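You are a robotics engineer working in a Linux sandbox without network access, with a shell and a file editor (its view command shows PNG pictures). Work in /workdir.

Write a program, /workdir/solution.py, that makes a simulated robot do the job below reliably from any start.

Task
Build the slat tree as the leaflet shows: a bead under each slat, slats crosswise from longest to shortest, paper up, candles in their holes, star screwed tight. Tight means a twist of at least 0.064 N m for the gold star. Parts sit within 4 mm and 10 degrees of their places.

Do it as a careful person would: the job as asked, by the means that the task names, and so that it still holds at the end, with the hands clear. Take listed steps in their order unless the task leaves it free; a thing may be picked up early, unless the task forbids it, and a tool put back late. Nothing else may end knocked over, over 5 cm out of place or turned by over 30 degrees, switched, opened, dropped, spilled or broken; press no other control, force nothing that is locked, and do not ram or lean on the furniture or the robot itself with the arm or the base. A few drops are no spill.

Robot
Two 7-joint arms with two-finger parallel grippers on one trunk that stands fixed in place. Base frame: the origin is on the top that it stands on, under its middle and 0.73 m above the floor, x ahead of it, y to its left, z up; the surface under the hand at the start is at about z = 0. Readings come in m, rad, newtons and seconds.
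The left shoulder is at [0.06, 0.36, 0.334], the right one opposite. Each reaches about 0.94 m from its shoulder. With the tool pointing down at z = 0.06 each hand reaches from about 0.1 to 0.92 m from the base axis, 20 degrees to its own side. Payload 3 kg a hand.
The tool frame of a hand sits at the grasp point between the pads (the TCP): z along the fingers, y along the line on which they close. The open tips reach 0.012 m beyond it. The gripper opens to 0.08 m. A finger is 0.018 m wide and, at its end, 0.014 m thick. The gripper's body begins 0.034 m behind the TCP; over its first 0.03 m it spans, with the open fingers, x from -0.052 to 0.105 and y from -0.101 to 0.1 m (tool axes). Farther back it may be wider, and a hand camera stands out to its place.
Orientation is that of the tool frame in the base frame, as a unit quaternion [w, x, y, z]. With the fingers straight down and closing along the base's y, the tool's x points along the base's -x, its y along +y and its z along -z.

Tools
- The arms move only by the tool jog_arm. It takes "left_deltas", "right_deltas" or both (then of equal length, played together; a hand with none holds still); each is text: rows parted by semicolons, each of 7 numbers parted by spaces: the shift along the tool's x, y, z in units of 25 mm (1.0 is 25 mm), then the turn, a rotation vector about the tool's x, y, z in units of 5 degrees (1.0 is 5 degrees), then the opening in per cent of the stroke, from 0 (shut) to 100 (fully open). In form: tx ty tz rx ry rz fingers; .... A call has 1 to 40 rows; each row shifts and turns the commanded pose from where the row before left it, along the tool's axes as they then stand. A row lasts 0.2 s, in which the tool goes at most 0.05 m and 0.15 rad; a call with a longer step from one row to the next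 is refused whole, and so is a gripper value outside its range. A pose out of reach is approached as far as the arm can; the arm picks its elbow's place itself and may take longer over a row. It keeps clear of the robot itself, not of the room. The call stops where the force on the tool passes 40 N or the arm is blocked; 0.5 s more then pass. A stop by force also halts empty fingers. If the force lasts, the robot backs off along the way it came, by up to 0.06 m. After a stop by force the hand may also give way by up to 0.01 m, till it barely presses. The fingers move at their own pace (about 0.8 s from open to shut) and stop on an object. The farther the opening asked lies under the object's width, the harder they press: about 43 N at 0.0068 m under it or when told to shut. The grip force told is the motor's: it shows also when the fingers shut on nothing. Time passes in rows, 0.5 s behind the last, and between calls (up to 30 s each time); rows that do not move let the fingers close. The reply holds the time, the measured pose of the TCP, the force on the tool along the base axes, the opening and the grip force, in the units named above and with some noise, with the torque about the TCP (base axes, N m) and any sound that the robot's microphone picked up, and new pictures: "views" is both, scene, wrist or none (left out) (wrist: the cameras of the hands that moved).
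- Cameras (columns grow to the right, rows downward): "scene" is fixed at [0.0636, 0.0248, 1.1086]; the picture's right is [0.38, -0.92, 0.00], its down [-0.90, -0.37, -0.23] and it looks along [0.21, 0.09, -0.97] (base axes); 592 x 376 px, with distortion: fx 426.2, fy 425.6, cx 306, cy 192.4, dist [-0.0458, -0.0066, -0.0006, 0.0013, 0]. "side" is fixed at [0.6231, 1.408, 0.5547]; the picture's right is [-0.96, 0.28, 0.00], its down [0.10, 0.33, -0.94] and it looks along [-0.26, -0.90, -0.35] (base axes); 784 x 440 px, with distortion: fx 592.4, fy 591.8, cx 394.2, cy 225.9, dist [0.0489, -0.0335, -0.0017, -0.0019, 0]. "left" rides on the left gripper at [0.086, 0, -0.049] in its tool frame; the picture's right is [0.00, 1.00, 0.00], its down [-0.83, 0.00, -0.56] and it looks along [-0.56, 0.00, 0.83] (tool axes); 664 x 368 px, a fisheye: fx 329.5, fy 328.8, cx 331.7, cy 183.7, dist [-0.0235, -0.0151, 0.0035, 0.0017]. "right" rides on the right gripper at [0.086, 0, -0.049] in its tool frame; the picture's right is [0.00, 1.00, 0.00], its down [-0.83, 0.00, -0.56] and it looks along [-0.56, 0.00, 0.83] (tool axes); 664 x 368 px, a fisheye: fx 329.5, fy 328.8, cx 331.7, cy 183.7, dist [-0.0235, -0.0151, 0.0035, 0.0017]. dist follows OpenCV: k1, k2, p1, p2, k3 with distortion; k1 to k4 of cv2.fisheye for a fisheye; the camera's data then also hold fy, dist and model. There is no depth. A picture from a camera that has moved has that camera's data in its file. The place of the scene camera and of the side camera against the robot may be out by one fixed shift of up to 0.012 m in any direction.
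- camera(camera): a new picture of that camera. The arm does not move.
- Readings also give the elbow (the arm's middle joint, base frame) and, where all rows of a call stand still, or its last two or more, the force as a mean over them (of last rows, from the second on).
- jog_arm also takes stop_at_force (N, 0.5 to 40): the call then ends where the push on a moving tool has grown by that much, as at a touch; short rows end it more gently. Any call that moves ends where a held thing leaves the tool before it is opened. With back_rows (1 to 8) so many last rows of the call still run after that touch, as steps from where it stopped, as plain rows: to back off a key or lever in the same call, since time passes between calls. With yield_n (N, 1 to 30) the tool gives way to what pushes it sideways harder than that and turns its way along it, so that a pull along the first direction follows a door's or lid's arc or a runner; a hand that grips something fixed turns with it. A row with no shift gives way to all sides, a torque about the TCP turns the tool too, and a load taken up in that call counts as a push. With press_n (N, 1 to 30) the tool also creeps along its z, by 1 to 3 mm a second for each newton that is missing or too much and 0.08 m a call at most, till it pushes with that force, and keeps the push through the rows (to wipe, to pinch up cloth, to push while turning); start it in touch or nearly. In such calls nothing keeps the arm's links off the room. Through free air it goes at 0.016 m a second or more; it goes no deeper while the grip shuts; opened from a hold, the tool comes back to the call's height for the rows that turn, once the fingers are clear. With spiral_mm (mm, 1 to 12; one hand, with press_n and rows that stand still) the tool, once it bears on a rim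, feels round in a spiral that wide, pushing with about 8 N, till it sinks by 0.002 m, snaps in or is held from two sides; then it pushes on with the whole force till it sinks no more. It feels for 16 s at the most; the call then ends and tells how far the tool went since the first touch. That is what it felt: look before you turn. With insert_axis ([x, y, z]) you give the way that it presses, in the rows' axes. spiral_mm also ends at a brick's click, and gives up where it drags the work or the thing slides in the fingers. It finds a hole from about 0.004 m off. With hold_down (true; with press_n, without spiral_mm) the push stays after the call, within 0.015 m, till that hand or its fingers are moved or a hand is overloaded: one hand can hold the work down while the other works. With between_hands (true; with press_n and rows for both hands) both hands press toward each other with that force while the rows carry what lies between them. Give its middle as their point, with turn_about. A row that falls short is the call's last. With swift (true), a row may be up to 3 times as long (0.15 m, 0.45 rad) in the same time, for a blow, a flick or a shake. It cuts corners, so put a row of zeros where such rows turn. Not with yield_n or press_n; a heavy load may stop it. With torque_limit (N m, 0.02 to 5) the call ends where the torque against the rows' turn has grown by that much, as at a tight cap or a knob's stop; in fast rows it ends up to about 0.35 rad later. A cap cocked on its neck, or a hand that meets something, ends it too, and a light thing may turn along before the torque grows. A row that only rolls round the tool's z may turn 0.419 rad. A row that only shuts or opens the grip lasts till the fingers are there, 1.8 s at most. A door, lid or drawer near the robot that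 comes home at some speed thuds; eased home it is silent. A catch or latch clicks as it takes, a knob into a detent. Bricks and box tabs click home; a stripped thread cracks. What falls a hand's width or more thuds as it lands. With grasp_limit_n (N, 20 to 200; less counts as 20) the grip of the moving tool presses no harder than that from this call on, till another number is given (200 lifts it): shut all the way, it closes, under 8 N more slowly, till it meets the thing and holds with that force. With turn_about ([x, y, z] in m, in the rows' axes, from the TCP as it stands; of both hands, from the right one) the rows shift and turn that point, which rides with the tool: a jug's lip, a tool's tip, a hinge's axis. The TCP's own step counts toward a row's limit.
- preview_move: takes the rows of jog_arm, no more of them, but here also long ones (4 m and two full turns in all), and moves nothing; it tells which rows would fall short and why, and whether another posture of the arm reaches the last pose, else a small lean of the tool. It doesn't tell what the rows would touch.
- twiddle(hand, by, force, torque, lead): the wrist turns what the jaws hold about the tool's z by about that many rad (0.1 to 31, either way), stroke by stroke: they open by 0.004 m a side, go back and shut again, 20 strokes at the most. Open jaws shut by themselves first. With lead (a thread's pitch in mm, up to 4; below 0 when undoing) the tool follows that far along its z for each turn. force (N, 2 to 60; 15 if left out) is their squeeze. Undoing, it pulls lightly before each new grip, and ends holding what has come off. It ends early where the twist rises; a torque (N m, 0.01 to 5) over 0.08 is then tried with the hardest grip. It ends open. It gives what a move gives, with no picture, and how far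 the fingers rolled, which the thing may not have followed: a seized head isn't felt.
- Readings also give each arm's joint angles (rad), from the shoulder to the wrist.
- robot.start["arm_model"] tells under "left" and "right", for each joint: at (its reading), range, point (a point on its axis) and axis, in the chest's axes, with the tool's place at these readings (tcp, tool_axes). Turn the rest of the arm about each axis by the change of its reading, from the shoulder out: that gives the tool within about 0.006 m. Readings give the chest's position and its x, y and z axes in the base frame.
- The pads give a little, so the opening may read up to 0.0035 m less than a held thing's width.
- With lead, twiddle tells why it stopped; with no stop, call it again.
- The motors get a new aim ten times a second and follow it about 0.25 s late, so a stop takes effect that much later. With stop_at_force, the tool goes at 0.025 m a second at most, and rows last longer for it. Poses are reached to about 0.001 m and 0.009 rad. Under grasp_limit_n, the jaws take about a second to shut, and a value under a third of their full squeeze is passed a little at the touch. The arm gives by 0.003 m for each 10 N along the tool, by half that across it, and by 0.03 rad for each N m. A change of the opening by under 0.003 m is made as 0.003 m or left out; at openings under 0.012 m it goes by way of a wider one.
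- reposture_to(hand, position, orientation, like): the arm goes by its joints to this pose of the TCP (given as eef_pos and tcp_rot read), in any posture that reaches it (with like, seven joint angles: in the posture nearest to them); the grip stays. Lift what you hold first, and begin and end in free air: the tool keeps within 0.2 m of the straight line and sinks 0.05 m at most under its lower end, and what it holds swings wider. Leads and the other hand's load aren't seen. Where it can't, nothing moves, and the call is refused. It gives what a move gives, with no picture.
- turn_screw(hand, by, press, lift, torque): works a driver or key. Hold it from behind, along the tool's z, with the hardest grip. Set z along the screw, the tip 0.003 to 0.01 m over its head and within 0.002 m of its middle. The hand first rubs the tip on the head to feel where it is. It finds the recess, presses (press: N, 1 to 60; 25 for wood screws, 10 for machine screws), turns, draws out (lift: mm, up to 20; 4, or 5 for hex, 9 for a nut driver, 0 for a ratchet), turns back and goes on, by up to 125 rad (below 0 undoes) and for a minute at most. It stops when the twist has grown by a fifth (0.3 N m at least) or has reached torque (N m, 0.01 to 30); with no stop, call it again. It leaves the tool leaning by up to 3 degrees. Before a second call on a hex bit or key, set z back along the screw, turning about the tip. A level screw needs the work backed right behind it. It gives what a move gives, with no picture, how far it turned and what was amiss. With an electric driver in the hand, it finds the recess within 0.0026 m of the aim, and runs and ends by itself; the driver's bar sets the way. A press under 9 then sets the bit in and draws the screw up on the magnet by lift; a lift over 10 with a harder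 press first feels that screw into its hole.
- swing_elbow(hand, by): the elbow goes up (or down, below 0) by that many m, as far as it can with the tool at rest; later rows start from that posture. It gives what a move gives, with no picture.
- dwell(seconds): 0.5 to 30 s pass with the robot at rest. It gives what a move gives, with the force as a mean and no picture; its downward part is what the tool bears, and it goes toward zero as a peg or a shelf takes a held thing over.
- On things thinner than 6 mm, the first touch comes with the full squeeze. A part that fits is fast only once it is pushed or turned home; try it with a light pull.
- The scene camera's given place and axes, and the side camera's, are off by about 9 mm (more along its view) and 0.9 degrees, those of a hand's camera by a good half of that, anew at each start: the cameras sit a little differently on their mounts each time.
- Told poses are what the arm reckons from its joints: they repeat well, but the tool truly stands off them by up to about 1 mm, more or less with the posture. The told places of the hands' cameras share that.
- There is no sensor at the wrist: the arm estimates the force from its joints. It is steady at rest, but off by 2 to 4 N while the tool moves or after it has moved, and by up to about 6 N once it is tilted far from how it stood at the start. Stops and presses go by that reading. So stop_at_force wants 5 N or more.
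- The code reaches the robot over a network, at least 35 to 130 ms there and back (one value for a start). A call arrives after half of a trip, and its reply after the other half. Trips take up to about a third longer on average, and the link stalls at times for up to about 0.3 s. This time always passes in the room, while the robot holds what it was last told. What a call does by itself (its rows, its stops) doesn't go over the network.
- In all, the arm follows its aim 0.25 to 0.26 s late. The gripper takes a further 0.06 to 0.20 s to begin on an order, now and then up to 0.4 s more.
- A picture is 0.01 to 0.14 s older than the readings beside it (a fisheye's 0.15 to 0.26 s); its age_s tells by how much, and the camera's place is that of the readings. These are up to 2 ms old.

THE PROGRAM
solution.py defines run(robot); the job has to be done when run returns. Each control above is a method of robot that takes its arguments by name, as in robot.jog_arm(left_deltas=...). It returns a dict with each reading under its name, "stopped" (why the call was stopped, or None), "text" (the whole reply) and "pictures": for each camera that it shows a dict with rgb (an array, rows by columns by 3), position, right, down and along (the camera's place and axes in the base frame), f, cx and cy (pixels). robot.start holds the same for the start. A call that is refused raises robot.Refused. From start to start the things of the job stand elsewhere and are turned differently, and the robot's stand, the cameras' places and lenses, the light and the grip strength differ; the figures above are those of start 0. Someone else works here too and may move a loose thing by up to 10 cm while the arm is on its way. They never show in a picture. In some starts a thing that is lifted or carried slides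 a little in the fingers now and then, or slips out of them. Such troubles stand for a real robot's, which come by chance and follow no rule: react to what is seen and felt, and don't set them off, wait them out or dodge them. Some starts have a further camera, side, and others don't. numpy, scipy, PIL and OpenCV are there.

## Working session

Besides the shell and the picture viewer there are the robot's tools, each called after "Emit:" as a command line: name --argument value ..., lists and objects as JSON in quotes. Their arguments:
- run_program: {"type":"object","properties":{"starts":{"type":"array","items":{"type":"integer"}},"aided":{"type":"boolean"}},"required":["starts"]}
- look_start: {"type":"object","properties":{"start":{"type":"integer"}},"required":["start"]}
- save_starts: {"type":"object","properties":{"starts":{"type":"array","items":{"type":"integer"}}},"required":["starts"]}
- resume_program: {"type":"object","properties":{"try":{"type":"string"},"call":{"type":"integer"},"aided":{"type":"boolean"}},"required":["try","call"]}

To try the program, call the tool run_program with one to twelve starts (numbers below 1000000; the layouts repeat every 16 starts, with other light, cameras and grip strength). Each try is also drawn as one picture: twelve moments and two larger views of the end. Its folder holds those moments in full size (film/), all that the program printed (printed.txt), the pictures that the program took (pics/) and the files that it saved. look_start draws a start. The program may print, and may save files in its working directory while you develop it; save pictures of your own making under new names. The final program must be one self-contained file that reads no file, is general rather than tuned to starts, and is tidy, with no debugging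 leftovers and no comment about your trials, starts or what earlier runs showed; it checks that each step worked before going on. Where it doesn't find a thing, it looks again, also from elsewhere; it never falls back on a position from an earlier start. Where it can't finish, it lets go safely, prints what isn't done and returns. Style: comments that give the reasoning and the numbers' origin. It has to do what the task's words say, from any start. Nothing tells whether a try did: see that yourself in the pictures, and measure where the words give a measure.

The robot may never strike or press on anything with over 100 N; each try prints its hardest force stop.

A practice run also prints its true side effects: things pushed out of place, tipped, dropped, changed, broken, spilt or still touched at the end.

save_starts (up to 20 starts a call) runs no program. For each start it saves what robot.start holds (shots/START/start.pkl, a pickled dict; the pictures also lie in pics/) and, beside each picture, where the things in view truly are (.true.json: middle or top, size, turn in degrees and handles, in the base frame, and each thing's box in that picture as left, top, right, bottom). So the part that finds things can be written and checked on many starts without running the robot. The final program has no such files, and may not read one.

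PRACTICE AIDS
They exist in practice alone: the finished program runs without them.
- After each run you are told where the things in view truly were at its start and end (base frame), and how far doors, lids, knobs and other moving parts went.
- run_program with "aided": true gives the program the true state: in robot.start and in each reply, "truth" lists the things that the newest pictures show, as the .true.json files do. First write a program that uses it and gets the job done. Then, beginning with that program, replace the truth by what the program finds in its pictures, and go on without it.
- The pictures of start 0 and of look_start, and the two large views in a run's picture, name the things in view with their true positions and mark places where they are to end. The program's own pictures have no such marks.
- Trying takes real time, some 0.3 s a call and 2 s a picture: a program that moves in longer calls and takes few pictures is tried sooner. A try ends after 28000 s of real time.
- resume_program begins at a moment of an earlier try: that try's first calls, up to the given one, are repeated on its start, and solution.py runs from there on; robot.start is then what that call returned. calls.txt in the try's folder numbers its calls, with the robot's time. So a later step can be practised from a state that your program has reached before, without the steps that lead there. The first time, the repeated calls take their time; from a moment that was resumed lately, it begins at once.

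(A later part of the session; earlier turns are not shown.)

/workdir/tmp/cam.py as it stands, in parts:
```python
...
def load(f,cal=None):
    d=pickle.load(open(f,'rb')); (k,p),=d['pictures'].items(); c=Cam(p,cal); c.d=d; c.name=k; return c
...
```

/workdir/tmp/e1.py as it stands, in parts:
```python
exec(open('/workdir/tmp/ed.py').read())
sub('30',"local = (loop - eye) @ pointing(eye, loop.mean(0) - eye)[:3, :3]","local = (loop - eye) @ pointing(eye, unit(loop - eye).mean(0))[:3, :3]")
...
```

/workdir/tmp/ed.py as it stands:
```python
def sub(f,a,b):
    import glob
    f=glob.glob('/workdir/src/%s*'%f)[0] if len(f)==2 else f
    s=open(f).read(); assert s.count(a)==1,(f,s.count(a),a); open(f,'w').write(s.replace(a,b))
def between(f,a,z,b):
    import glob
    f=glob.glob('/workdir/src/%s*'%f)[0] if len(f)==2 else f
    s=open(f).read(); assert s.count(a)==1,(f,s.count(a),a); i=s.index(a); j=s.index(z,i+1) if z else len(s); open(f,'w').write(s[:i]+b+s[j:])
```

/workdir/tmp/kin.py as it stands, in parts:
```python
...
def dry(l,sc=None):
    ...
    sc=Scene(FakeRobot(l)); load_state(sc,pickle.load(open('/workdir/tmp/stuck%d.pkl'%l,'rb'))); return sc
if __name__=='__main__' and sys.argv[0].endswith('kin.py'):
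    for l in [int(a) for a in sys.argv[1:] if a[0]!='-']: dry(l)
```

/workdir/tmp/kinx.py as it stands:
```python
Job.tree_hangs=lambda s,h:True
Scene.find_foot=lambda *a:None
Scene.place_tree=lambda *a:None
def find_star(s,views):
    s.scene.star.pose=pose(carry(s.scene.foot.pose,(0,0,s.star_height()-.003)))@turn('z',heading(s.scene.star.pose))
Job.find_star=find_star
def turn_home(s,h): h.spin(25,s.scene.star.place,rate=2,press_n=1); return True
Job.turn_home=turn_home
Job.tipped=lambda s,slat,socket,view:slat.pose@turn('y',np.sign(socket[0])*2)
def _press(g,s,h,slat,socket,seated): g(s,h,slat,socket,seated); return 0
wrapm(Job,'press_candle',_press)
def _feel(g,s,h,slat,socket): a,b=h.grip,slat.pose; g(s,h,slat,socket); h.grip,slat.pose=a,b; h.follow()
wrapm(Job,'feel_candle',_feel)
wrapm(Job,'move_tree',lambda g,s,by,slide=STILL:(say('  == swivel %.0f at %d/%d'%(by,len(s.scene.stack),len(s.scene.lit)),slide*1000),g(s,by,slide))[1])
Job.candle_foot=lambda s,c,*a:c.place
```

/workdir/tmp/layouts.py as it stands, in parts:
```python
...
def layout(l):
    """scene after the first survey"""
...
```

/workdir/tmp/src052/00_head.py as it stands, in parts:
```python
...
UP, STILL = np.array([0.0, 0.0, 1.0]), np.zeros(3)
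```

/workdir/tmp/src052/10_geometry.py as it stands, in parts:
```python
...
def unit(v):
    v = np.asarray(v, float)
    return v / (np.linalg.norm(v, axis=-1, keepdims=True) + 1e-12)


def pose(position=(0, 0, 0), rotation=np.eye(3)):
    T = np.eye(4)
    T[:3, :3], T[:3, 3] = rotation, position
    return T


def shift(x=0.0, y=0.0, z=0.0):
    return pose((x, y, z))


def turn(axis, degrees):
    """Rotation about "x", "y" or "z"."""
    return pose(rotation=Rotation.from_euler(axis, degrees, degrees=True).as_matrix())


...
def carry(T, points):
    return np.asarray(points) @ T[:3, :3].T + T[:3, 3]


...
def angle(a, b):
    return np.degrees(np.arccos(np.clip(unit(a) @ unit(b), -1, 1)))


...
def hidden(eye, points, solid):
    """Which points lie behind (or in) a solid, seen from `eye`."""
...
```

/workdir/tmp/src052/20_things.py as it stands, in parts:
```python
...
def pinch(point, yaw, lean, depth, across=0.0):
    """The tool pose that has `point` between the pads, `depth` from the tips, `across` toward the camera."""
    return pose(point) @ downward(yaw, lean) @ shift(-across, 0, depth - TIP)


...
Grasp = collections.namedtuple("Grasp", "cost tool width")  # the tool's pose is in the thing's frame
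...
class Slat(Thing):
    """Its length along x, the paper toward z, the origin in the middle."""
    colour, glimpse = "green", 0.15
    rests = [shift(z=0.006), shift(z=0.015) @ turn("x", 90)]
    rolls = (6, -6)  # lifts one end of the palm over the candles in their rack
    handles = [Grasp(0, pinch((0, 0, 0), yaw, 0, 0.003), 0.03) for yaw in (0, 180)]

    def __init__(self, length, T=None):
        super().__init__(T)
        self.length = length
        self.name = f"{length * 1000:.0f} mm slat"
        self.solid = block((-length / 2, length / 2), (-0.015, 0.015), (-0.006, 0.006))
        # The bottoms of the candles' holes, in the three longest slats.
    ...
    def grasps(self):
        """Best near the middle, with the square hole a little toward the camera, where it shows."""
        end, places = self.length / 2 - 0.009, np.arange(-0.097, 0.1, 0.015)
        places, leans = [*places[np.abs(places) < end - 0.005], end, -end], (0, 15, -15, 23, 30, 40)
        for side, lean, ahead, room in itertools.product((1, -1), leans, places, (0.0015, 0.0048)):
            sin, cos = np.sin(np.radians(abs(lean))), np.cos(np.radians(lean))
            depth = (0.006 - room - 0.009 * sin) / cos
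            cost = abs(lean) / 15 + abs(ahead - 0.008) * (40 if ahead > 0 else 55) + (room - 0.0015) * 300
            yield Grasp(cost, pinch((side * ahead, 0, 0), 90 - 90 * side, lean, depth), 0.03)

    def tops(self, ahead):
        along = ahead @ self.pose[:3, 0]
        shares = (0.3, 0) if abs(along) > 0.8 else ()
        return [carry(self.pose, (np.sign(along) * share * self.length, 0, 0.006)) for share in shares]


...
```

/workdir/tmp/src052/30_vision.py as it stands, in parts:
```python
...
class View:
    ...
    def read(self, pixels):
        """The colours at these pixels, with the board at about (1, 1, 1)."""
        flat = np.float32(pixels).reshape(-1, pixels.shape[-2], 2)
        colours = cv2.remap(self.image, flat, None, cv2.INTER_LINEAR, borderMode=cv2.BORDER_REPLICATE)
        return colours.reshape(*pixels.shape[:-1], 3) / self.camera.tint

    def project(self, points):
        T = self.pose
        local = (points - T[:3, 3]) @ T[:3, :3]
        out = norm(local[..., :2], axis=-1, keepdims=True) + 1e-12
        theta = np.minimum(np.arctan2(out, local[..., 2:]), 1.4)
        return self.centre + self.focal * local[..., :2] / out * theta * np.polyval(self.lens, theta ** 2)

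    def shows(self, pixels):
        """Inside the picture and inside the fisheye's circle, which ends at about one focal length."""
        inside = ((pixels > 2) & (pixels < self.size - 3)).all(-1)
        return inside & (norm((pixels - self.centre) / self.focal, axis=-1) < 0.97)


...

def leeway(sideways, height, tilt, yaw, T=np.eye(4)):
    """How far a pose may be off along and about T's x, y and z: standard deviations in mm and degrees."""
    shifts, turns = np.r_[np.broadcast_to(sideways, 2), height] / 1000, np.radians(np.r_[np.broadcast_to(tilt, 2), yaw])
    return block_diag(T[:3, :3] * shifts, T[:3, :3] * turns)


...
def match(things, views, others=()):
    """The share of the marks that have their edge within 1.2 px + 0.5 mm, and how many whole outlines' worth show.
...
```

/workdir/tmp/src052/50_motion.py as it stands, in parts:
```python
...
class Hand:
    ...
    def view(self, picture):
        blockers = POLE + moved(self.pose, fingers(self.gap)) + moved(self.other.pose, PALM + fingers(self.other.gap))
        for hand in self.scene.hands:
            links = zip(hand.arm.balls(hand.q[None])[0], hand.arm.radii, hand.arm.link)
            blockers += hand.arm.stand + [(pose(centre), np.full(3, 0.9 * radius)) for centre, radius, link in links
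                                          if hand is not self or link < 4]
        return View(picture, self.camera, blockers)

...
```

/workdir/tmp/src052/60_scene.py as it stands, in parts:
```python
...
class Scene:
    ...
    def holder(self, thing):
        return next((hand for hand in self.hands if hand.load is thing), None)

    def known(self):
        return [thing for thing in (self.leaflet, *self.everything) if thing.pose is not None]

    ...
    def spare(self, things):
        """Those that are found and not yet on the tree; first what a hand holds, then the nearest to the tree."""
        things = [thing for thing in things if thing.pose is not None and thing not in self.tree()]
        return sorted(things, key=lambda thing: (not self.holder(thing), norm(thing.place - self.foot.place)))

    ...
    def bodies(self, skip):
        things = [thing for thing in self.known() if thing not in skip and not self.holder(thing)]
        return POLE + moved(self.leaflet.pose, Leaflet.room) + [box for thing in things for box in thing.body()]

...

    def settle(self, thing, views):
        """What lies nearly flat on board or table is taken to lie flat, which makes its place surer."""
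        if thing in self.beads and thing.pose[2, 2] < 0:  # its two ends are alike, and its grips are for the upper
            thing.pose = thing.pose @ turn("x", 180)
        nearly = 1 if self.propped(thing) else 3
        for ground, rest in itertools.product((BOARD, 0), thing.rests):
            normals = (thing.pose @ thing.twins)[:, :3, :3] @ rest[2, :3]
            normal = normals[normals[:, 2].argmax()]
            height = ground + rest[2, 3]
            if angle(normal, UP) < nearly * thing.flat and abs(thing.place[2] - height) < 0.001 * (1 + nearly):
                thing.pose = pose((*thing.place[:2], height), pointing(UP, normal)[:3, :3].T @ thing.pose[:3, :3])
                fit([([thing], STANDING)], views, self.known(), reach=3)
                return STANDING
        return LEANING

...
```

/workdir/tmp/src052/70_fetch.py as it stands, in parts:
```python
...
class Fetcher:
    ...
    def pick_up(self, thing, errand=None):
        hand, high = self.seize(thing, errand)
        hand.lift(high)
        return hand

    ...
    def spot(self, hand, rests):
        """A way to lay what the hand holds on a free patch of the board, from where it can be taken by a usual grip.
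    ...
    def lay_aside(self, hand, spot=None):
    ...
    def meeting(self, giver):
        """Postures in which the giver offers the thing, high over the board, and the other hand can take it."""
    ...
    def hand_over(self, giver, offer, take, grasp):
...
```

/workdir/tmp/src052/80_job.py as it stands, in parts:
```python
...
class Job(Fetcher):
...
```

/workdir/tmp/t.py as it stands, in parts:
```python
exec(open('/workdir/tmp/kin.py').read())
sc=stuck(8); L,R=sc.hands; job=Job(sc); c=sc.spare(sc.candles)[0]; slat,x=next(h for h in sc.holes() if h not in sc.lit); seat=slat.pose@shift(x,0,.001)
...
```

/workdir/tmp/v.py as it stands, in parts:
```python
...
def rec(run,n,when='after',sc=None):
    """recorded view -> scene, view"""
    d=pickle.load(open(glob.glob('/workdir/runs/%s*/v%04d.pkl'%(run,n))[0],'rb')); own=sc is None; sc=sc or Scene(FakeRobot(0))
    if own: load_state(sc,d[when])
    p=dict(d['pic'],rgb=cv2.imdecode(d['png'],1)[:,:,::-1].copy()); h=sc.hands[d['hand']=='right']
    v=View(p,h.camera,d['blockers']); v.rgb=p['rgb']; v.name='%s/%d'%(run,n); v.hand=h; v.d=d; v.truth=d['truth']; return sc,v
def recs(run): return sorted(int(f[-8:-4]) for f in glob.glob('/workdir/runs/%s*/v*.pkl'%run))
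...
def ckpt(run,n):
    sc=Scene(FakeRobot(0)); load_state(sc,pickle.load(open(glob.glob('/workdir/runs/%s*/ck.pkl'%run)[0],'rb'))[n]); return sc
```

```bash
cd /workdir && cat > tmp/p1.py <<'EOF'
exec(open('/workdir/tmp/v.py').read())
def stat(sc,s,v,local,normal,least):
    eye=v.pose[:3,3]; facing=unit(carry(inv(s.pose),eye))@normal
    if facing<.4: return
    P=carry(s.pose,local); px=v.project(P); keep=v.shows(px)
    keep[keep]=~hidden(eye,P[keep],v.blockers+sc.bodies([s]))
    if keep.sum()<least: return
    red=v.read(px[keep])[:,0]
    return [norm(eye-s.place),facing,np.percentile(red,95)/np.percentile(red,50),np.percentile(red,90)/np.percentile(red,30),np.percentile(red,97)/np.percentile(red,60)]
A,B,W=[],[],[]
for d in sorted(glob.glob('/workdir/runs/05[01]_*')+glob.glob('/workdir/runs/04[45]_*')):
    run=d.split('/')[-1]
    for n in recs(run)[:60:2]:
        sc,v=rec(run,n)
        if not sc.calibrated: sc=ckpt(run,min(pickle.load(open(d+'/ck.pkl','rb')))); _,v=rec(run,n,sc=sc)
        for s in sc.spare(sc.slats):
            if sc.holder(s) or match([s],[v],sc.known()).share<.7: continue
            g=np.array(list(itertools.product(np.arange(-s.length/2+.004,s.length/2-.004,.002),np.arange(-.011,.0111,.002),[.006])))
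            g=g[np.all([norm((g-h)[:,:2],axis=1)>.011 for h in [(0,0,0),*s.sockets]],axis=0)]
            r=stat(sc,s,v,g,UP,200)
            if r: A.append(r); W.append((run,n,s.name))
            for side in (1,-1):
                g=np.array(list(itertools.product(np.arange(-s.length/2+.004,s.length/2-.004,.002),[side*.015],[-.002,0,.002])))
                r=stat(sc,s,v,g,np.array([0,side,0]),80)
                if r: B.append(r)
A,B=np.array(A),np.array(B); print(len(A),len(B))
for k in (2,3,4): print('paper',np.percentile(A[:,k],[0,.5,2,10,50,90]),'side',np.percentile(B[:,k],[10,50,90,98]))
for i in np.argsort(A[:,2])[:5]: print(W[i],A[i])
EOF
OMP_NUM_THREADS=1 timeout 560 python tmp/p1.py
```

```text
3458 1221
paper [1.09 1.36 1.44 1.61 2.01 2.97] side [1.1  1.21 1.56 1.96]
paper [1.09 1.33 1.4  1.51 1.86 2.81] side [1.12 1.26 1.66 2.23]
paper [1.07 1.35 1.44 1.62 2.06 2.84] side [1.09 1.2  1.53 1.95]
('051_start565', 207, '110 mm slat') [0.48 0.59 1.09 1.13 1.07]
('044_start106', 169, '170 mm slat') [0.46 0.6  1.19 1.09 1.36]
('051_start567', 31, '200 mm slat') [0.64 0.57 1.28 1.31 1.27]
('051_start567', 111, '200 mm slat') [0.64 0.57 1.3  1.3  1.29]
('045_start324', 43, '140 mm slat') [0.46 0.42 1.3  1.29 1.33]
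```

```bash
cd /workdir && python - <<'EOF'
exec(open('tmp/ed.py').read())
sub('20','''    rests = [shift(z=0.006), shift(z=0.015) @ turn("x", 90)]
''','''    rests = [shift(z=0.006), shift(z=0.015) @ turn("x", 90), shift(z=0.006) @ turn("x", 180)]
''')
sub('20','''            yield Grasp(cost, pinch((side * ahead, 0, 0), 90 - 90 * side, lean, depth), 0.03)
''','''            yield Grasp(cost, pinch((side * ahead, 0, 0), 90 - 90 * side, lean, depth), 0.03)
        # Paper down or on its edge, it is taken toward an end, which leaves the middle to the other hand.
        for (roll, width), side, lean, ahead in itertools.product(((180, 0.03), (90, 0.012), (-90, 0.012)), (1, -1),
                                                                  (30, 15, 0), np.arange(end, 0.03, -0.015)):
            tool = turn("x", roll) @ pinch((side * ahead, 0, 0), 90 - 90 * side, lean, 0.004 - 0.00013 * lean)
            yield Grasp(8 - lean / 10 + abs(ahead - 0.06) * 40, tool, width)
''')
sub('30','''def leeway(sideways''','''def paper(slat, view, solid):
    """Above 0 if the slat's face in the picture is patterned or plain as its pose has it, below 0 if it isn't.

    In red, the paper's white dots are 1.4 to 3 times as bright as its green; bare paint varies by under 1.2 times.
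    """
    eye, end = view.pose[:3, 3], slat.length / 2 - (0.024 if slat.sockets else 0.004)
    facing = unit(carry(inv(slat.pose), eye))[2]
    face = itertools.product(np.outer((1, -1), np.arange(0.011, end, 0.002)).flat, np.linspace(-0.011, 0.011, 12))
    points = carry(slat.pose, [(x, y, 0.006 * np.sign(facing)) for x, y in face])
    points = points[view.shows(view.project(points)) & ~hidden(eye, points, view.blockers + solid)]
    if abs(facing) < 0.3 or len(points) < 150:
        return 0
    green, white = np.percentile(view.read(view.project(points))[:, 0], (60, 97))
    return np.clip(white / green - 1.27, -0.15, 0.15) * facing / norm(eye - slat.place)


def leeway(sideways''')
sub('60','''        if thing in self.beads and thing.pose[2, 2] < 0:  # its two ends are alike, and its grips are for the upper
''','''        if self.mistaken(thing, views):
''')
sub('60','''    def settle(self, thing, views):''','''    def mistaken(self, thing, views):
        """Whether it was fitted the wrong way up. A bead's two ends are alike, and its grips are for the upper one."""
        if thing in self.slats:
            return sum(paper(thing, view, self.bodies([thing])) for view in views) < 0
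        return thing in self.beads and thing.pose[2, 2] < 0

    def settle(self, thing, views):''')
EOF
awk 'length>120' src/*.py
cat > tmp/flip.py <<'EOF'
def overturn(job, slat, roll):
    hand = job.pick_up(slat)
    slat.serves = lambda g: angle((turn('x', -roll) @ g)[:3, 2], -UP) < 42
    m = job.meeting(hand); hand = job.hand_over(hand, *m[1:]); del slat.serves
    job.lay_aside(hand, job.spot(hand, [Slat.rests[1 + (roll == 180)]]))
EOF
cat > tmp/p2.py <<'EOF'
import sys
exec(open('/workdir/tmp/kin.py').read().replace("sys.argv[0].endswith('kin.py')","False"))
l,roll=int(sys.argv[1]),int(sys.argv[2]); sc=layout(l)
for s in sc.slats:
    s.pose=shift(z=.009*(roll!=180))@s.pose@turn('x',roll)
u=Job.undone; Job.undone=lambda s:len(s.scene.stack)<12
dry(l,sc)
EOF
export OMP_NUM_THREADS=1 OPENBLAS_NUM_THREADS=1; (python tmp/p2.py 12 180 & python tmp/p2.py 12 90; wait) | cut -c1-1500
```

```text
12 t=297 cpu=50 take 230 mm slat l lean 30 cost 5.0|== hand_over 230 mm slat|take 200 mm slat l lean 30 cost 5.0|== hand_over 200 mm slat|take 170 mm slat l lean 15 cost 6.5|== hand_over 170 mm slat|TROUBLE at 7 0 the 140 mm slat is out of both hands' reach
12 t=234 cpu=229 take 230 mm slat l lean 30 cost 5.0|== hand_over 230 mm slat|take 200 mm slat l lean 30 cost 5.0|== hand_over 200 mm slat|take 170 mm slat l lean 15 cost 6.5|== hand_over 170 mm slat|TROUBLE at 5 0 no free way for the right arm
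```

```bash
cd /workdir && ls && cat build.sh && wc -l src/*.py && diff -r src tmp/src052; ls runs | tail -5
```

```text
build.sh
pics
runs
shots
solution.py
src
start0
tmp
#!/bin/bash
# build.sh            -> final ; build.sh dev [STOP] [run call]...   (several run/call pairs: picked by robot.start)
cd /workdir; cat src/*.py > solution.py
if [ "$1" = dev ]; then cat tmp/dev.py >> solution.py; echo "STOP = ${2:-99}" >> solution.py; shift; shift; R=""
 while [ -n "$1" ]; do R="$R('$(basename runs/$1*)', $2),"; shift; shift; done; echo "RESUME = [$R]" >> solution.py; fi
python -c "import ast;ast.parse(open('solution.py').read())"
    22 src/00_head.py
   132 src/10_geometry.py
   232 src/20_things.py
   289 src/30_vision.py
   114 src/40_arm.py
   365 src/50_motion.py
   416 src/60_scene.py
   283 src/70_fetch.py
   434 src/80_job.py
  2287 total
diff -r src/20_things.py tmp/src052/20_things.py
110c110
<     rests = [shift(z=0.006), shift(z=0.015) @ turn("x", 90), shift(z=0.006) @ turn("x", 180)]
---
>     rests = [shift(z=0.006), shift(z=0.015) @ turn("x", 90)]
136,140d135
<         # Paper down or on its edge, it is taken toward an end, which leaves the middle to the other hand.
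<         for (roll, width), side, lean, ahead in itertools.product(((180, 0.03), (90, 0.012), (-90, 0.012)), (1, -1),
<                                                                   (30, 15, 0), np.arange(end, 0.03, -0.015)):
<             tool = turn("x", roll) @ pinch((side * ahead, 0, 0), 90 - 90 * side, lean, 0.004 - 0.00013 * lean)
<             yield Grasp(8 - lean / 10 + abs(ahead - 0.06) * 40, tool, width)
diff -r src/30_vision.py tmp/src052/30_vision.py
148,163d147
< def paper(slat, view, solid):
<     """Above 0 if the slat's face in the picture is patterned or plain as its pose has it, below 0 if it isn't.
< 
<     In red, the paper's white dots are 1.4 to 3 times as bright as its green; bare paint varies by under 1.2 times.
<     """
<     eye, end = view.pose[:3, 3], slat.length / 2 - (0.024 if slat.sockets else 0.004)
<     facing = unit(carry(inv(slat.pose), eye))[2]
<     face = itertools.product(np.outer((1, -1), np.arange(0.011, end, 0.002)).flat, np.linspace(-0.011, 0.011, 12))
<     points = carry(slat.pose, [(x, y, 0.006 * np.sign(facing)) for x, y in face])
<     points = points[view.shows(view.project(points)) & ~hidden(eye, points, view.blockers + solid)]
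<     if abs(facing) < 0.3 or len(points) < 150:
<         return 0
<     green, white = np.percentile(view.read(view.project(points))[:, 0], (60, 97))
<     return np.clip(white / green - 1.27, -0.15, 0.15) * facing / norm(eye - slat.place)
< 
< 
diff -r src/60_scene.py tmp/src052/60_scene.py
194,199d193
<     def mistaken(self, thing, views):
<         """Whether it was fitted the wrong way up. A bead's two ends are alike, and its grips are for the upper one."""
<         if thing in self.slats:
<             return sum(paper(thing, view, self.bodies([thing])) for view in views) < 0
<         return thing in self.beads and thing.pose[2, 2] < 0
< 
202c196
<         if self.mistaken(thing, views):
---
>         if thing in self.beads and thing.pose[2, 2] < 0:  # its two ends are alike, and its grips are for the upper
051_start567
051_start568
051_start569
051_start570
051_start575
```

```bash
cd /workdir && cat src/00_head.py src/10_geometry.py src/20_things.py
```

```text
"""Builds the slat tree: beads and slats on the rod, candles in their holes, the star screwed tight.

The hand cameras find each thing by fitting its outlines to the edges in their pictures. Grips and
arm postures are then searched in a model of the things, the room and both arms. Each step ends with
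a look at its result; if that is amiss, everything is looked at anew and the job goes on from there.
Lengths are in metres and angles in degrees, except the joints', which are in radians.
"""

import collections
import contextlib
import copy
import itertools

import cv2
import numpy as np
from numpy.linalg import inv, norm
from scipy import ndimage
from scipy.linalg import block_diag
from scipy.sparse import csgraph
from scipy.spatial.transform import Rotation

UP, STILL = np.array([0.0, 0.0, 1.0]), np.zeros(3)


# ---------------------------------------------------------------------------------------------
# Poses (4 x 4, or stacks of them) and solids
# ---------------------------------------------------------------------------------------------

def unit(v):
    v = np.asarray(v, float)
    return v / (np.linalg.norm(v, axis=-1, keepdims=True) + 1e-12)


def pose(position=(0, 0, 0), rotation=np.eye(3)):
    T = np.eye(4)
    T[:3, :3], T[:3, 3] = rotation, position
    return T


def shift(x=0.0, y=0.0, z=0.0):
    return pose((x, y, z))


def turn(axis, degrees):
    """Rotation about "x", "y" or "z"."""
    return pose(rotation=Rotation.from_euler(axis, degrees, degrees=True).as_matrix())


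def twist(v):
    """Pose from a shift and a rotation vector."""
    return pose(v[:3], Rotation.from_rotvec(v[3:6]).as_matrix())


def rotvec(R):
    return Rotation.from_matrix(R[..., :3, :3]).as_rotvec()


def carry(T, points):
    return np.asarray(points) @ T[:3, :3].T + T[:3, 3]


def blend(A, B, share):
    """The pose that lies `share` of the way from A to B."""
    step = Rotation.from_rotvec(share * rotvec(A[:3, :3].T @ B[:3, :3])).as_matrix()
    return pose(A[:3, 3] + share * (B[:3, 3] - A[:3, 3]), A[:3, :3] @ step)


def apart(A, B):
    """Distance (m) and angle (degrees) between two poses."""
    return norm(A[:3, 3] - B[:3, 3]), np.degrees(norm(rotvec(A[:3, :3].T @ B[:3, :3])))


def heading(T):
    """Direction of a pose's x axis about the vertical, in degrees."""
    return np.degrees(np.arctan2(T[1, 0], T[0, 0]))


def angle(a, b):
    return np.degrees(np.arccos(np.clip(unit(a) @ unit(b), -1, 1)))


def wrap(degrees, period=360):
    return (degrees + period / 2) % period - period / 2


def pointing(position, axis):
    """A pose whose z is `axis`, reached from upright by the shortest turn."""
    across = np.cross(UP, axis)
    across = unit(across) if norm(across) > 1e-9 else np.array([1.0, 0, 0])
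    return twist(np.r_[position, across * np.radians(angle(UP, axis))])


def block(x, y, z, T=np.eye(4)):
    """A solid is a list of boxes (pose, half sizes). This one spans the ranges x, y and z of T."""
    low, high = np.array([x, y, z], float).T
    return [(T @ pose((low + high) / 2), (high - low) / 2)]


def drum(radius, z, T=np.eye(4), boxes=4):
    """A cylinder, as the polygon that some crossed boxes make."""
    side = radius * np.tan(np.pi / (2 * boxes))
    return [block((-radius, radius), (-side, side), z, T @ turn("z", 180 * i / boxes))[0] for i in range(boxes)]


def moved(T, solid):
    return [(T @ frame, half) for frame, half in solid]


def grown(solid, by):
    return [(frame, half + by) for frame, half in solid]


def stacked(solid):
    return np.array([box[0] for box in solid]), np.array([box[1] for box in solid])


def ball_gaps(centres, radii, solid):
    """Least distance from a solid of each set of balls; centres is (sets, balls, 3)."""
    poses, halves = stacked(solid)
    local = np.einsum("nsmi,mij->nsmj", centres[:, :, None] - poses[:, :3, 3], poses[:, :3, :3], optimize=True)
    return (norm(np.maximum(np.abs(local) - halves, 0), axis=-1) - radii[:, None]).min(axis=(1, 2))


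def solid_gaps(poses, body, solid, far=0.04):
    """Least distance (at most `far`) from a solid of `body` at each pose, by separating axes."""
    gaps = np.full(len(poses), far)
    if not (solid and body and len(poses)):
        return gaps
    (own, own_half), (other, other_half) = stacked(body), stacked(solid)
    own = poses[:, None] @ own
    offset = np.einsum("nbmi,mij->nbmj", own[:, :, None, :3, 3] - other[:, :3, 3], other[:, :3, :3], optimize=True)
    rough = norm(np.maximum(np.abs(offset) - other_half, 0), axis=-1) - norm(own_half, axis=1)[:, None]
    n, b, m = np.nonzero(rough < far)
    if len(n):
        A, B = own[n, b, :3, :3].transpose(0, 2, 1), other[m, :3, :3].transpose(0, 2, 1)
        crossed = np.cross(A[:, :, None], B[:, None]).reshape(-1, 9, 3)
        axes = unit(np.concatenate([A, B, crossed + 1e-9], axis=1))
        spans = [(np.abs(axes @ M.transpose(0, 2, 1)) * half[:, None]).sum(-1)
                 for M, half in ((A, own_half[b]), (B, other_half[m]))]
        between = np.abs((axes * (own[n, b, :3, 3] - other[m, :3, 3])[:, None]).sum(-1))
        np.minimum.at(gaps, n, (between - spans[0] - spans[1]).max(axis=1))
    return gaps


def hidden(eye, points, solid):
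    """Which points lie behind (or in) a solid, seen from `eye`."""
    if not solid or not len(points):
        return np.zeros(len(points), bool)
    poses, halves = stacked(solid)
    start = np.einsum("mi,mij->mj", eye - poses[:, :3, 3], poses[:, :3, :3])[:, :, None]
    way = poses[:, :3, :3].transpose(0, 2, 1) @ (points - eye).T + 1e-12
    a, b = (-halves[:, :, None] - start) / way, (halves[:, :, None] - start) / way
    enters, leaves = np.minimum(a, b).max(1), np.maximum(a, b).min(1)
    return ((enters < leaves) & (enters < 1) & (leaves > 0)).any(axis=0)


# ---------------------------------------------------------------------------------------------
# The things: sizes (measured in the hand cameras' pictures), solids and ways to grip them
# ---------------------------------------------------------------------------------------------

BOARD = 0.009  # height of the work board above the table
SLAT_LENGTHS = (0.23, 0.2, 0.17, 0.14, 0.11, 0.08)
HOLE = 0.01  # depth of a candle's hole
TIP = 0.012  # the finger tips reach this far beyond the TCP
ROUND = np.array([turn("z", yaw) for yaw in range(0, 360, 15)])


def downward(yaw=0.0, lean=0.0):
    """Fingers down. At yaw 0 the camera is on the robot's side; a lean above 0 raises the camera."""
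    return turn("z", yaw) @ turn("y", 180 + lean)


def pinch(point, yaw, lean, depth, across=0.0):
    """The tool pose that has `point` between the pads, `depth` from the tips, `across` toward the camera."""
    return pose(point) @ downward(yaw, lean) @ shift(-across, 0, depth - TIP)


# What shows of a thing is a list of outlines. "solid": the silhouette of the points' convex hull;
# "face" and "hole": a loop with the colour inside or outside it, which shows where it runs anticlockwise.
Outline = collections.namedtuple("Outline", "kind colour points")
Grasp = collections.namedtuple("Grasp", "cost tool width")  # the tool's pose is in the thing's frame


def rings(*profile, x=0.0, count=24):
    """Circles about z, one for each (radius, height)."""
    around = np.arange(count) * 2 * np.pi / count
    return np.concatenate([np.c_[x + r * np.cos(around), r * np.sin(around), np.full(count, z)] for r, z in profile])


def frames(*profile):
    """Rectangles about z, one for each (half length, half width, height)."""
    return np.array([(a * x, b * y, z) for x, y, z in profile for a, b in ((1, 1), (-1, 1), (-1, -1), (1, -1))])


class Thing:
    name, colour = "", ""
    solid, outlines = [], []  # for keeping clear of it, and for seeing it
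    sure = 0.75  # the share of its outlines that must show; it shows 0.1 to 0.2 more, look-alikes that much less
    rests, yaws = [np.eye(4)], range(0, 180, 5)  # the ways it can lie on a flat top, and the turns to search
    cant = 1.5  # degrees by which it may sit askew between the pads
    glimpse = 0.4  # so much of its outline has to show in a close picture, whose edge cuts off what is long or held
    flat = 5  # degrees within which it is taken to lie flat
    twins = np.array([np.eye(4), turn("z", 180)])  # the turns that leave it as it was
    handles = []  # the grasps by which the wrist turns it about the rod's axis
    rolls = ()  # degrees by which the hand may be rolled as it shuts on it; the pads then square it

    def __init__(self, T=None):
        self.pose = T

    def at(self, T):
        """A stand-in that lies at this pose."""
        other = copy.copy(self)
        other.pose = T
        return other

    def body(self):
        return moved(self.pose, self.solid)

    @property
    def place(self):
        return self.pose[:3, 3]

    def points(self):
        return np.concatenate([outline.points for outline in self.outlines])

    def serves(self, grasp):
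        """Whether it can be put in its place from this grasp, with that place in the camera's view."""
        return angle(grasp[:3, 2], -UP) < 42

    def tops(self, ahead):
        """Points on its top by which a finger can drag it ahead without its rolling or swerving."""
        return []

    def nearest(self, seat):
        """The seat, turned as the thing now is."""
        return min(seat @ self.twins, key=lambda twin: apart(twin, self.pose)[1])


class Bead(Thing):
    """A barrel about z, with its origin in the middle."""
    name, colour, cant = "bead", "red", 8
    rests, yaws = [shift(z=0.0075), shift(z=0.015) @ turn("x", 90)], range(0, 180, 30)
    twins = ROUND
    solid = drum(0.015, (-0.0075, 0.0075))
    bulge = [(0.015 - 0.0026 * abs(h) ** 3.5, 0.0075 * h) for h in np.linspace(-1, 1, 7)]
    outlines = [Outline("solid", "red", rings(*bulge)),
                *(Outline("hole", "red", rings((0.0091, 0.0075 * side))[::side]) for side in (1, -1))]

    def grasps(self):
        """On a leaning finger the bead sits toward the low corner."""
        leans = (0, 8, -8, 15, -15, 22, -22, 26, -26, 30, -30, 38, 45, -50)
        for yaw, lean, depth in itertools.product(np.arange(0, 360, 7.5), leans, (0.006, 0.0045, 0.003)):
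            across = 0.002 if lean == 0 else -0.004 * lean / 45
            cost = abs(lean) / 15 + (0.006 - depth) * 400 + 3 * (yaw % 15 > 0)
            yield Grasp(cost, pinch((0, 0, 0), yaw, lean, depth, across), 0.03)

    def tops(self, ahead):
        return self.place + rings((0.005, 0.0075), count=8) if abs(self.pose[2, 2]) > 0.99 else []


class Slat(Thing):
    """Its length along x, the paper toward z, the origin in the middle."""
    colour, glimpse = "green", 0.15
    rests = [shift(z=0.006), shift(z=0.015) @ turn("x", 90), shift(z=0.006) @ turn("x", 180)]
    rolls = (6, -6)  # lifts one end of the palm over the candles in their rack
    handles = [Grasp(0, pinch((0, 0, 0), yaw, 0, 0.003), 0.03) for yaw in (0, 180)]

    def __init__(self, length, T=None):
        super().__init__(T)
        self.length = length
        self.name = f"{length * 1000:.0f} mm slat"
        self.solid = block((-length / 2, length / 2), (-0.015, 0.015), (-0.006, 0.006))
        # The bottoms of the candles' holes, in the three longest slats.
        self.sockets = [(side * (length / 2 - 0.013), 0, 0.006 - HOLE) for side in (-1, 1) if length > 0.15]
        # The holes are snug: a candle tips the slat by 8 degrees, till that binds on the rod, and only then goes in.
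        self.give = np.radians(8) * (length / 2 - 0.013) - 0.001
        self.outlines = [Outline("solid", "green", frames((length / 2, 0.015, -0.006), (length / 2, 0.015, 0.006))),
                         Outline("hole", "green", frames((0.0064, 0.0064, 0.006))),
                         *(Outline("hole", "green", rings((0.00595, 0.006), x=at[0], count=16)) for at in self.sockets)]

    def grasps(self):
        """Best near the middle, with the square hole a little toward the camera, where it shows."""
        end, places = self.length / 2 - 0.009, np.arange(-0.097, 0.1, 0.015)
        places, leans = [*places[np.abs(places) < end - 0.005], end, -end], (0, 15, -15, 23, 30, 40)
        for side, lean, ahead, room in itertools.product((1, -1), leans, places, (0.0015, 0.0048)):
            sin, cos = np.sin(np.radians(abs(lean))), np.cos(np.radians(lean))
            depth = (0.006 - room - 0.009 * sin) / cos
            cost = abs(lean) / 15 + abs(ahead - 0.008) * (40 if ahead > 0 else 55) + (room - 0.0015) * 300
            yield Grasp(cost, pinch((side * ahead, 0, 0), 90 - 90 * side, lean, depth), 0.03)
        # Paper down or on its edge, it is taken toward an end, which leaves the middle to the other hand.
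        for (roll, width), side, lean, ahead in itertools.product(((180, 0.03), (90, 0.012), (-90, 0.012)), (1, -1),
                                                                  (30, 15, 0), np.arange(end, 0.03, -0.015)):
            tool = turn("x", roll) @ pinch((side * ahead, 0, 0), 90 - 90 * side, lean, 0.004 - 0.00013 * lean)
            yield Grasp(8 - lean / 10 + abs(ahead - 0.06) * 40, tool, width)

    def tops(self, ahead):
        along = ahead @ self.pose[:3, 0]
        shares = (0.3, 0) if abs(along) > 0.8 else ()
        return [carry(self.pose, (np.sign(along) * share * self.length, 0, 0.006)) for share in shares]


class Candle(Thing):
    """Stands along z on its origin."""
    name, colour, sure, flat, glimpse = "candle", "wax", 0.62, 12, 0.2
    rests, yaws = [shift(z=0.0055) @ turn("y", 90), shift(z=0.0005)], range(0, 360, 15)
    twins = ROUND
    solid = drum(0.0055, (0, 0.037), boxes=2) + drum(0.002, (0.037, 0.049), boxes=2)
    outlines = [Outline("solid", "wax", rings((0.0039, 0), (0.0055, 0.0016), (0.0055, 0.0371))),
                Outline("solid", "gold", rings((0.0012, 0.0371), (0.0027, 0.042), (0.0003, 0.0493), count=12))]
    on_paper = [outlines[0]._replace(colour="wax on paper")]

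    def grasps(self):
        """With the camera low the hand leans out of the tree, and sees the candle's foot."""
        for yaw, lean in itertools.product(range(0, 360, 15), (-22, -14, -30, -10)):
            yield Grasp(abs(lean + 22) / 10, pinch((0, 0, 0.031), yaw, lean, 0.007), 0.011)
        # One that lies is taken by its lower end, which leaves room for the other hand.
        for twin, yaw, lean in itertools.product(self.twins, (-90, 90), (0, 15, -15, 30, -30, 45)):
            tool = pinch((0, 0, 0), yaw, lean, 0.004 - abs(lean) * 0.00006, -np.clip(lean / 6000, -0.005, 0.005))
            yield Grasp(3 + 2 * (yaw > 0) + abs(lean) / 8, twin @ shift(z=0.007) @ turn("x", -90) @ tool, 0.011)


class Star(Thing):
    """From the hub's underside along z to the top point; the plate's faces look along y."""
    name, colour, sure, flat, glimpse = "star", "gold", 0.72, 0, 0.3
    rests, yaws = [shift(z=0.012) @ turn("x", 97), np.eye(4)], range(0, 360, 8)
    handles = [Grasp(0, pinch((0, 0, 0.039), yaw, 0, 0.007), 0.01) for yaw in (0, 180)]
    solid = drum(0.011, (0, 0.012)) + block((-0.027, 0.027), (-0.0042, 0.0042), (0.011, 0.062))
    ray = np.array([(x, y, z) for x, z in ((0, -0.004), (0.0075, 0.0103), (0, 0.0276), (-0.0075, 0.0103))
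                    for y in (-0.0042, 0.0042)])
    outlines = [Outline("solid", "gold", points) for points in
                [rings((0.0109, 0), (0.0109, 0.012)), rings((0.005, 0.012), (0.004, 0.022), count=8),
                 *map(carry, (shift(z=0.0341) @ turn("y", 72 * i) for i in range(5)), [ray] * 5)]]

    def grasps(self):
        """Only from the top, by the plate's faces, can the wrist screw it on.

        Lying, it is taken by the hub, with hand and camera out of the way of the hand that takes over.
        The dearer grips, such as from end to end, only do for laying it down elsewhere.
        """
        faces = [turn("z", yaw) @ turn("x", -90) for yaw in (0, 180)]
        leans = (0, 10, -10, -20, -30)
        for face, side, inward, depth in itertools.product(faces, (-1, 1), leans, (0.009, 0.007, 0.005)):
            tool = shift(z=0.0005 - 0.0002 * max(inward, 0)) @ face @ pinch((0, 0, 0), 90 * side, -side * inward, depth)
            yield Grasp(abs(inward) / 10 + (0.009 - depth) * 300 + 12 * (side > 0 or inward > 0), tool, 0.022)
        yield from self.handles
        for face, yaw, lean, depth in itertools.product(faces, (0, 180), (0, 15, -15, 30), (0.007, 0.005, 0.003)):
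            tool = shift(z=0.0308) @ face @ pinch((0, 0, 0), yaw, lean, depth)
            yield Grasp(12 + abs(lean) / 10 + (0.007 - depth) * 300, tool, 0.0615)


class Foot(Thing):
    """The foot with its square rod; the origin is on the board."""
    name, colour, sure, yaws = "foot", "white", 0.7, [0]
    radius, top, shoulder, stud = 0.058, 0.036, 0.201, 0.209
    handles = [Grasp(0, pinch((0, 0, 0.194), yaw, 0, 0.007), 0.012) for yaw in range(0, 360, 90)]  # over the top bead
    solid = drum(radius, (0, top)) + block((-0.006, 0.006), (-0.006, 0.006), (top, stud))
    outlines = [Outline("face", "white", rings((radius - 0.0003, top - 0.0007), count=64)),
                Outline("solid", "wood",
                        frames((0.006, 0.006, top), (0.006, 0.006, 0.197), (0.0042, 0.0042, shoulder))),
                Outline("solid", "white", rings((0.003, shoulder), (0.003, stud), count=12))]


class Rack(Thing):
    """The candles' rack, along x; the origin is on the board."""
    name, colour, sure = "rack", "wood", 0.45
    solid = block((-0.126, 0.126), (-0.015, 0.015), (0, 0.012))
    outlines = [Outline("solid", "wood", frames((0.126, 0.015, 0), (0.126, 0.015, 0.012)))]
    sockets = 0.042 * (np.arange(6) - 2.5)


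class Leaflet(Thing):
    """The origin is the middle of its lower edge. Board, walls and bin stand fixed around it."""
    name, colour = "leaflet", "white"
    sheet = shift(z=0.0035) @ turn("y", 29.6)
    solid = (block((-0.001, 0.008), (-0.213, 0.213), (0, 0.302), sheet)
             + block((0.004, 0.06), (-0.213, 0.213), (0, 0.2), sheet))
    outlines = [Outline("face", "white", carry(sheet @ shift(z=0.151) @ turn("y", -90), frames((0.151, 0.2107, 0))))]
    board = (-0.345, 0.205), (-0.44, 0.44)
    ground = block(*board, (-0.05, 0)) + block((-0.8, 0.2), (-0.8, 1), (-0.1, -BOARD))
    peg = drum(0.003, (0, 0.01), shift(-0.2455, -0.366), boxes=2)  # part of the board
    # Triangulated from the hand cameras: back wall, right wall, bin, the wall shelf over it, the shelf's
    # slanting brackets, and the dresser with lamp and peg rail behind the right arm.
    room = (block((0.2, 0.4), (-1, 1.2), (-0.1, 1.2)) + block((-1.2, 0.4), (-1, -0.8), (-0.1, 1.2))
            + block((-0.05, 0.2), (0.46, 0.8), (0, 0.15)) + block((-0.37, 0.2), (0.39, 1.2), (0.78, 0.9))
            + block((-0.55, 0), (0.49, 1.1), (-0.02, 0.2), shift(0.2, 0, 0.53) @ turn("y", 30.5))
            + block((-1.4, -0.74), (-0.8, -0.33), (-0.1, 0.66)))
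```

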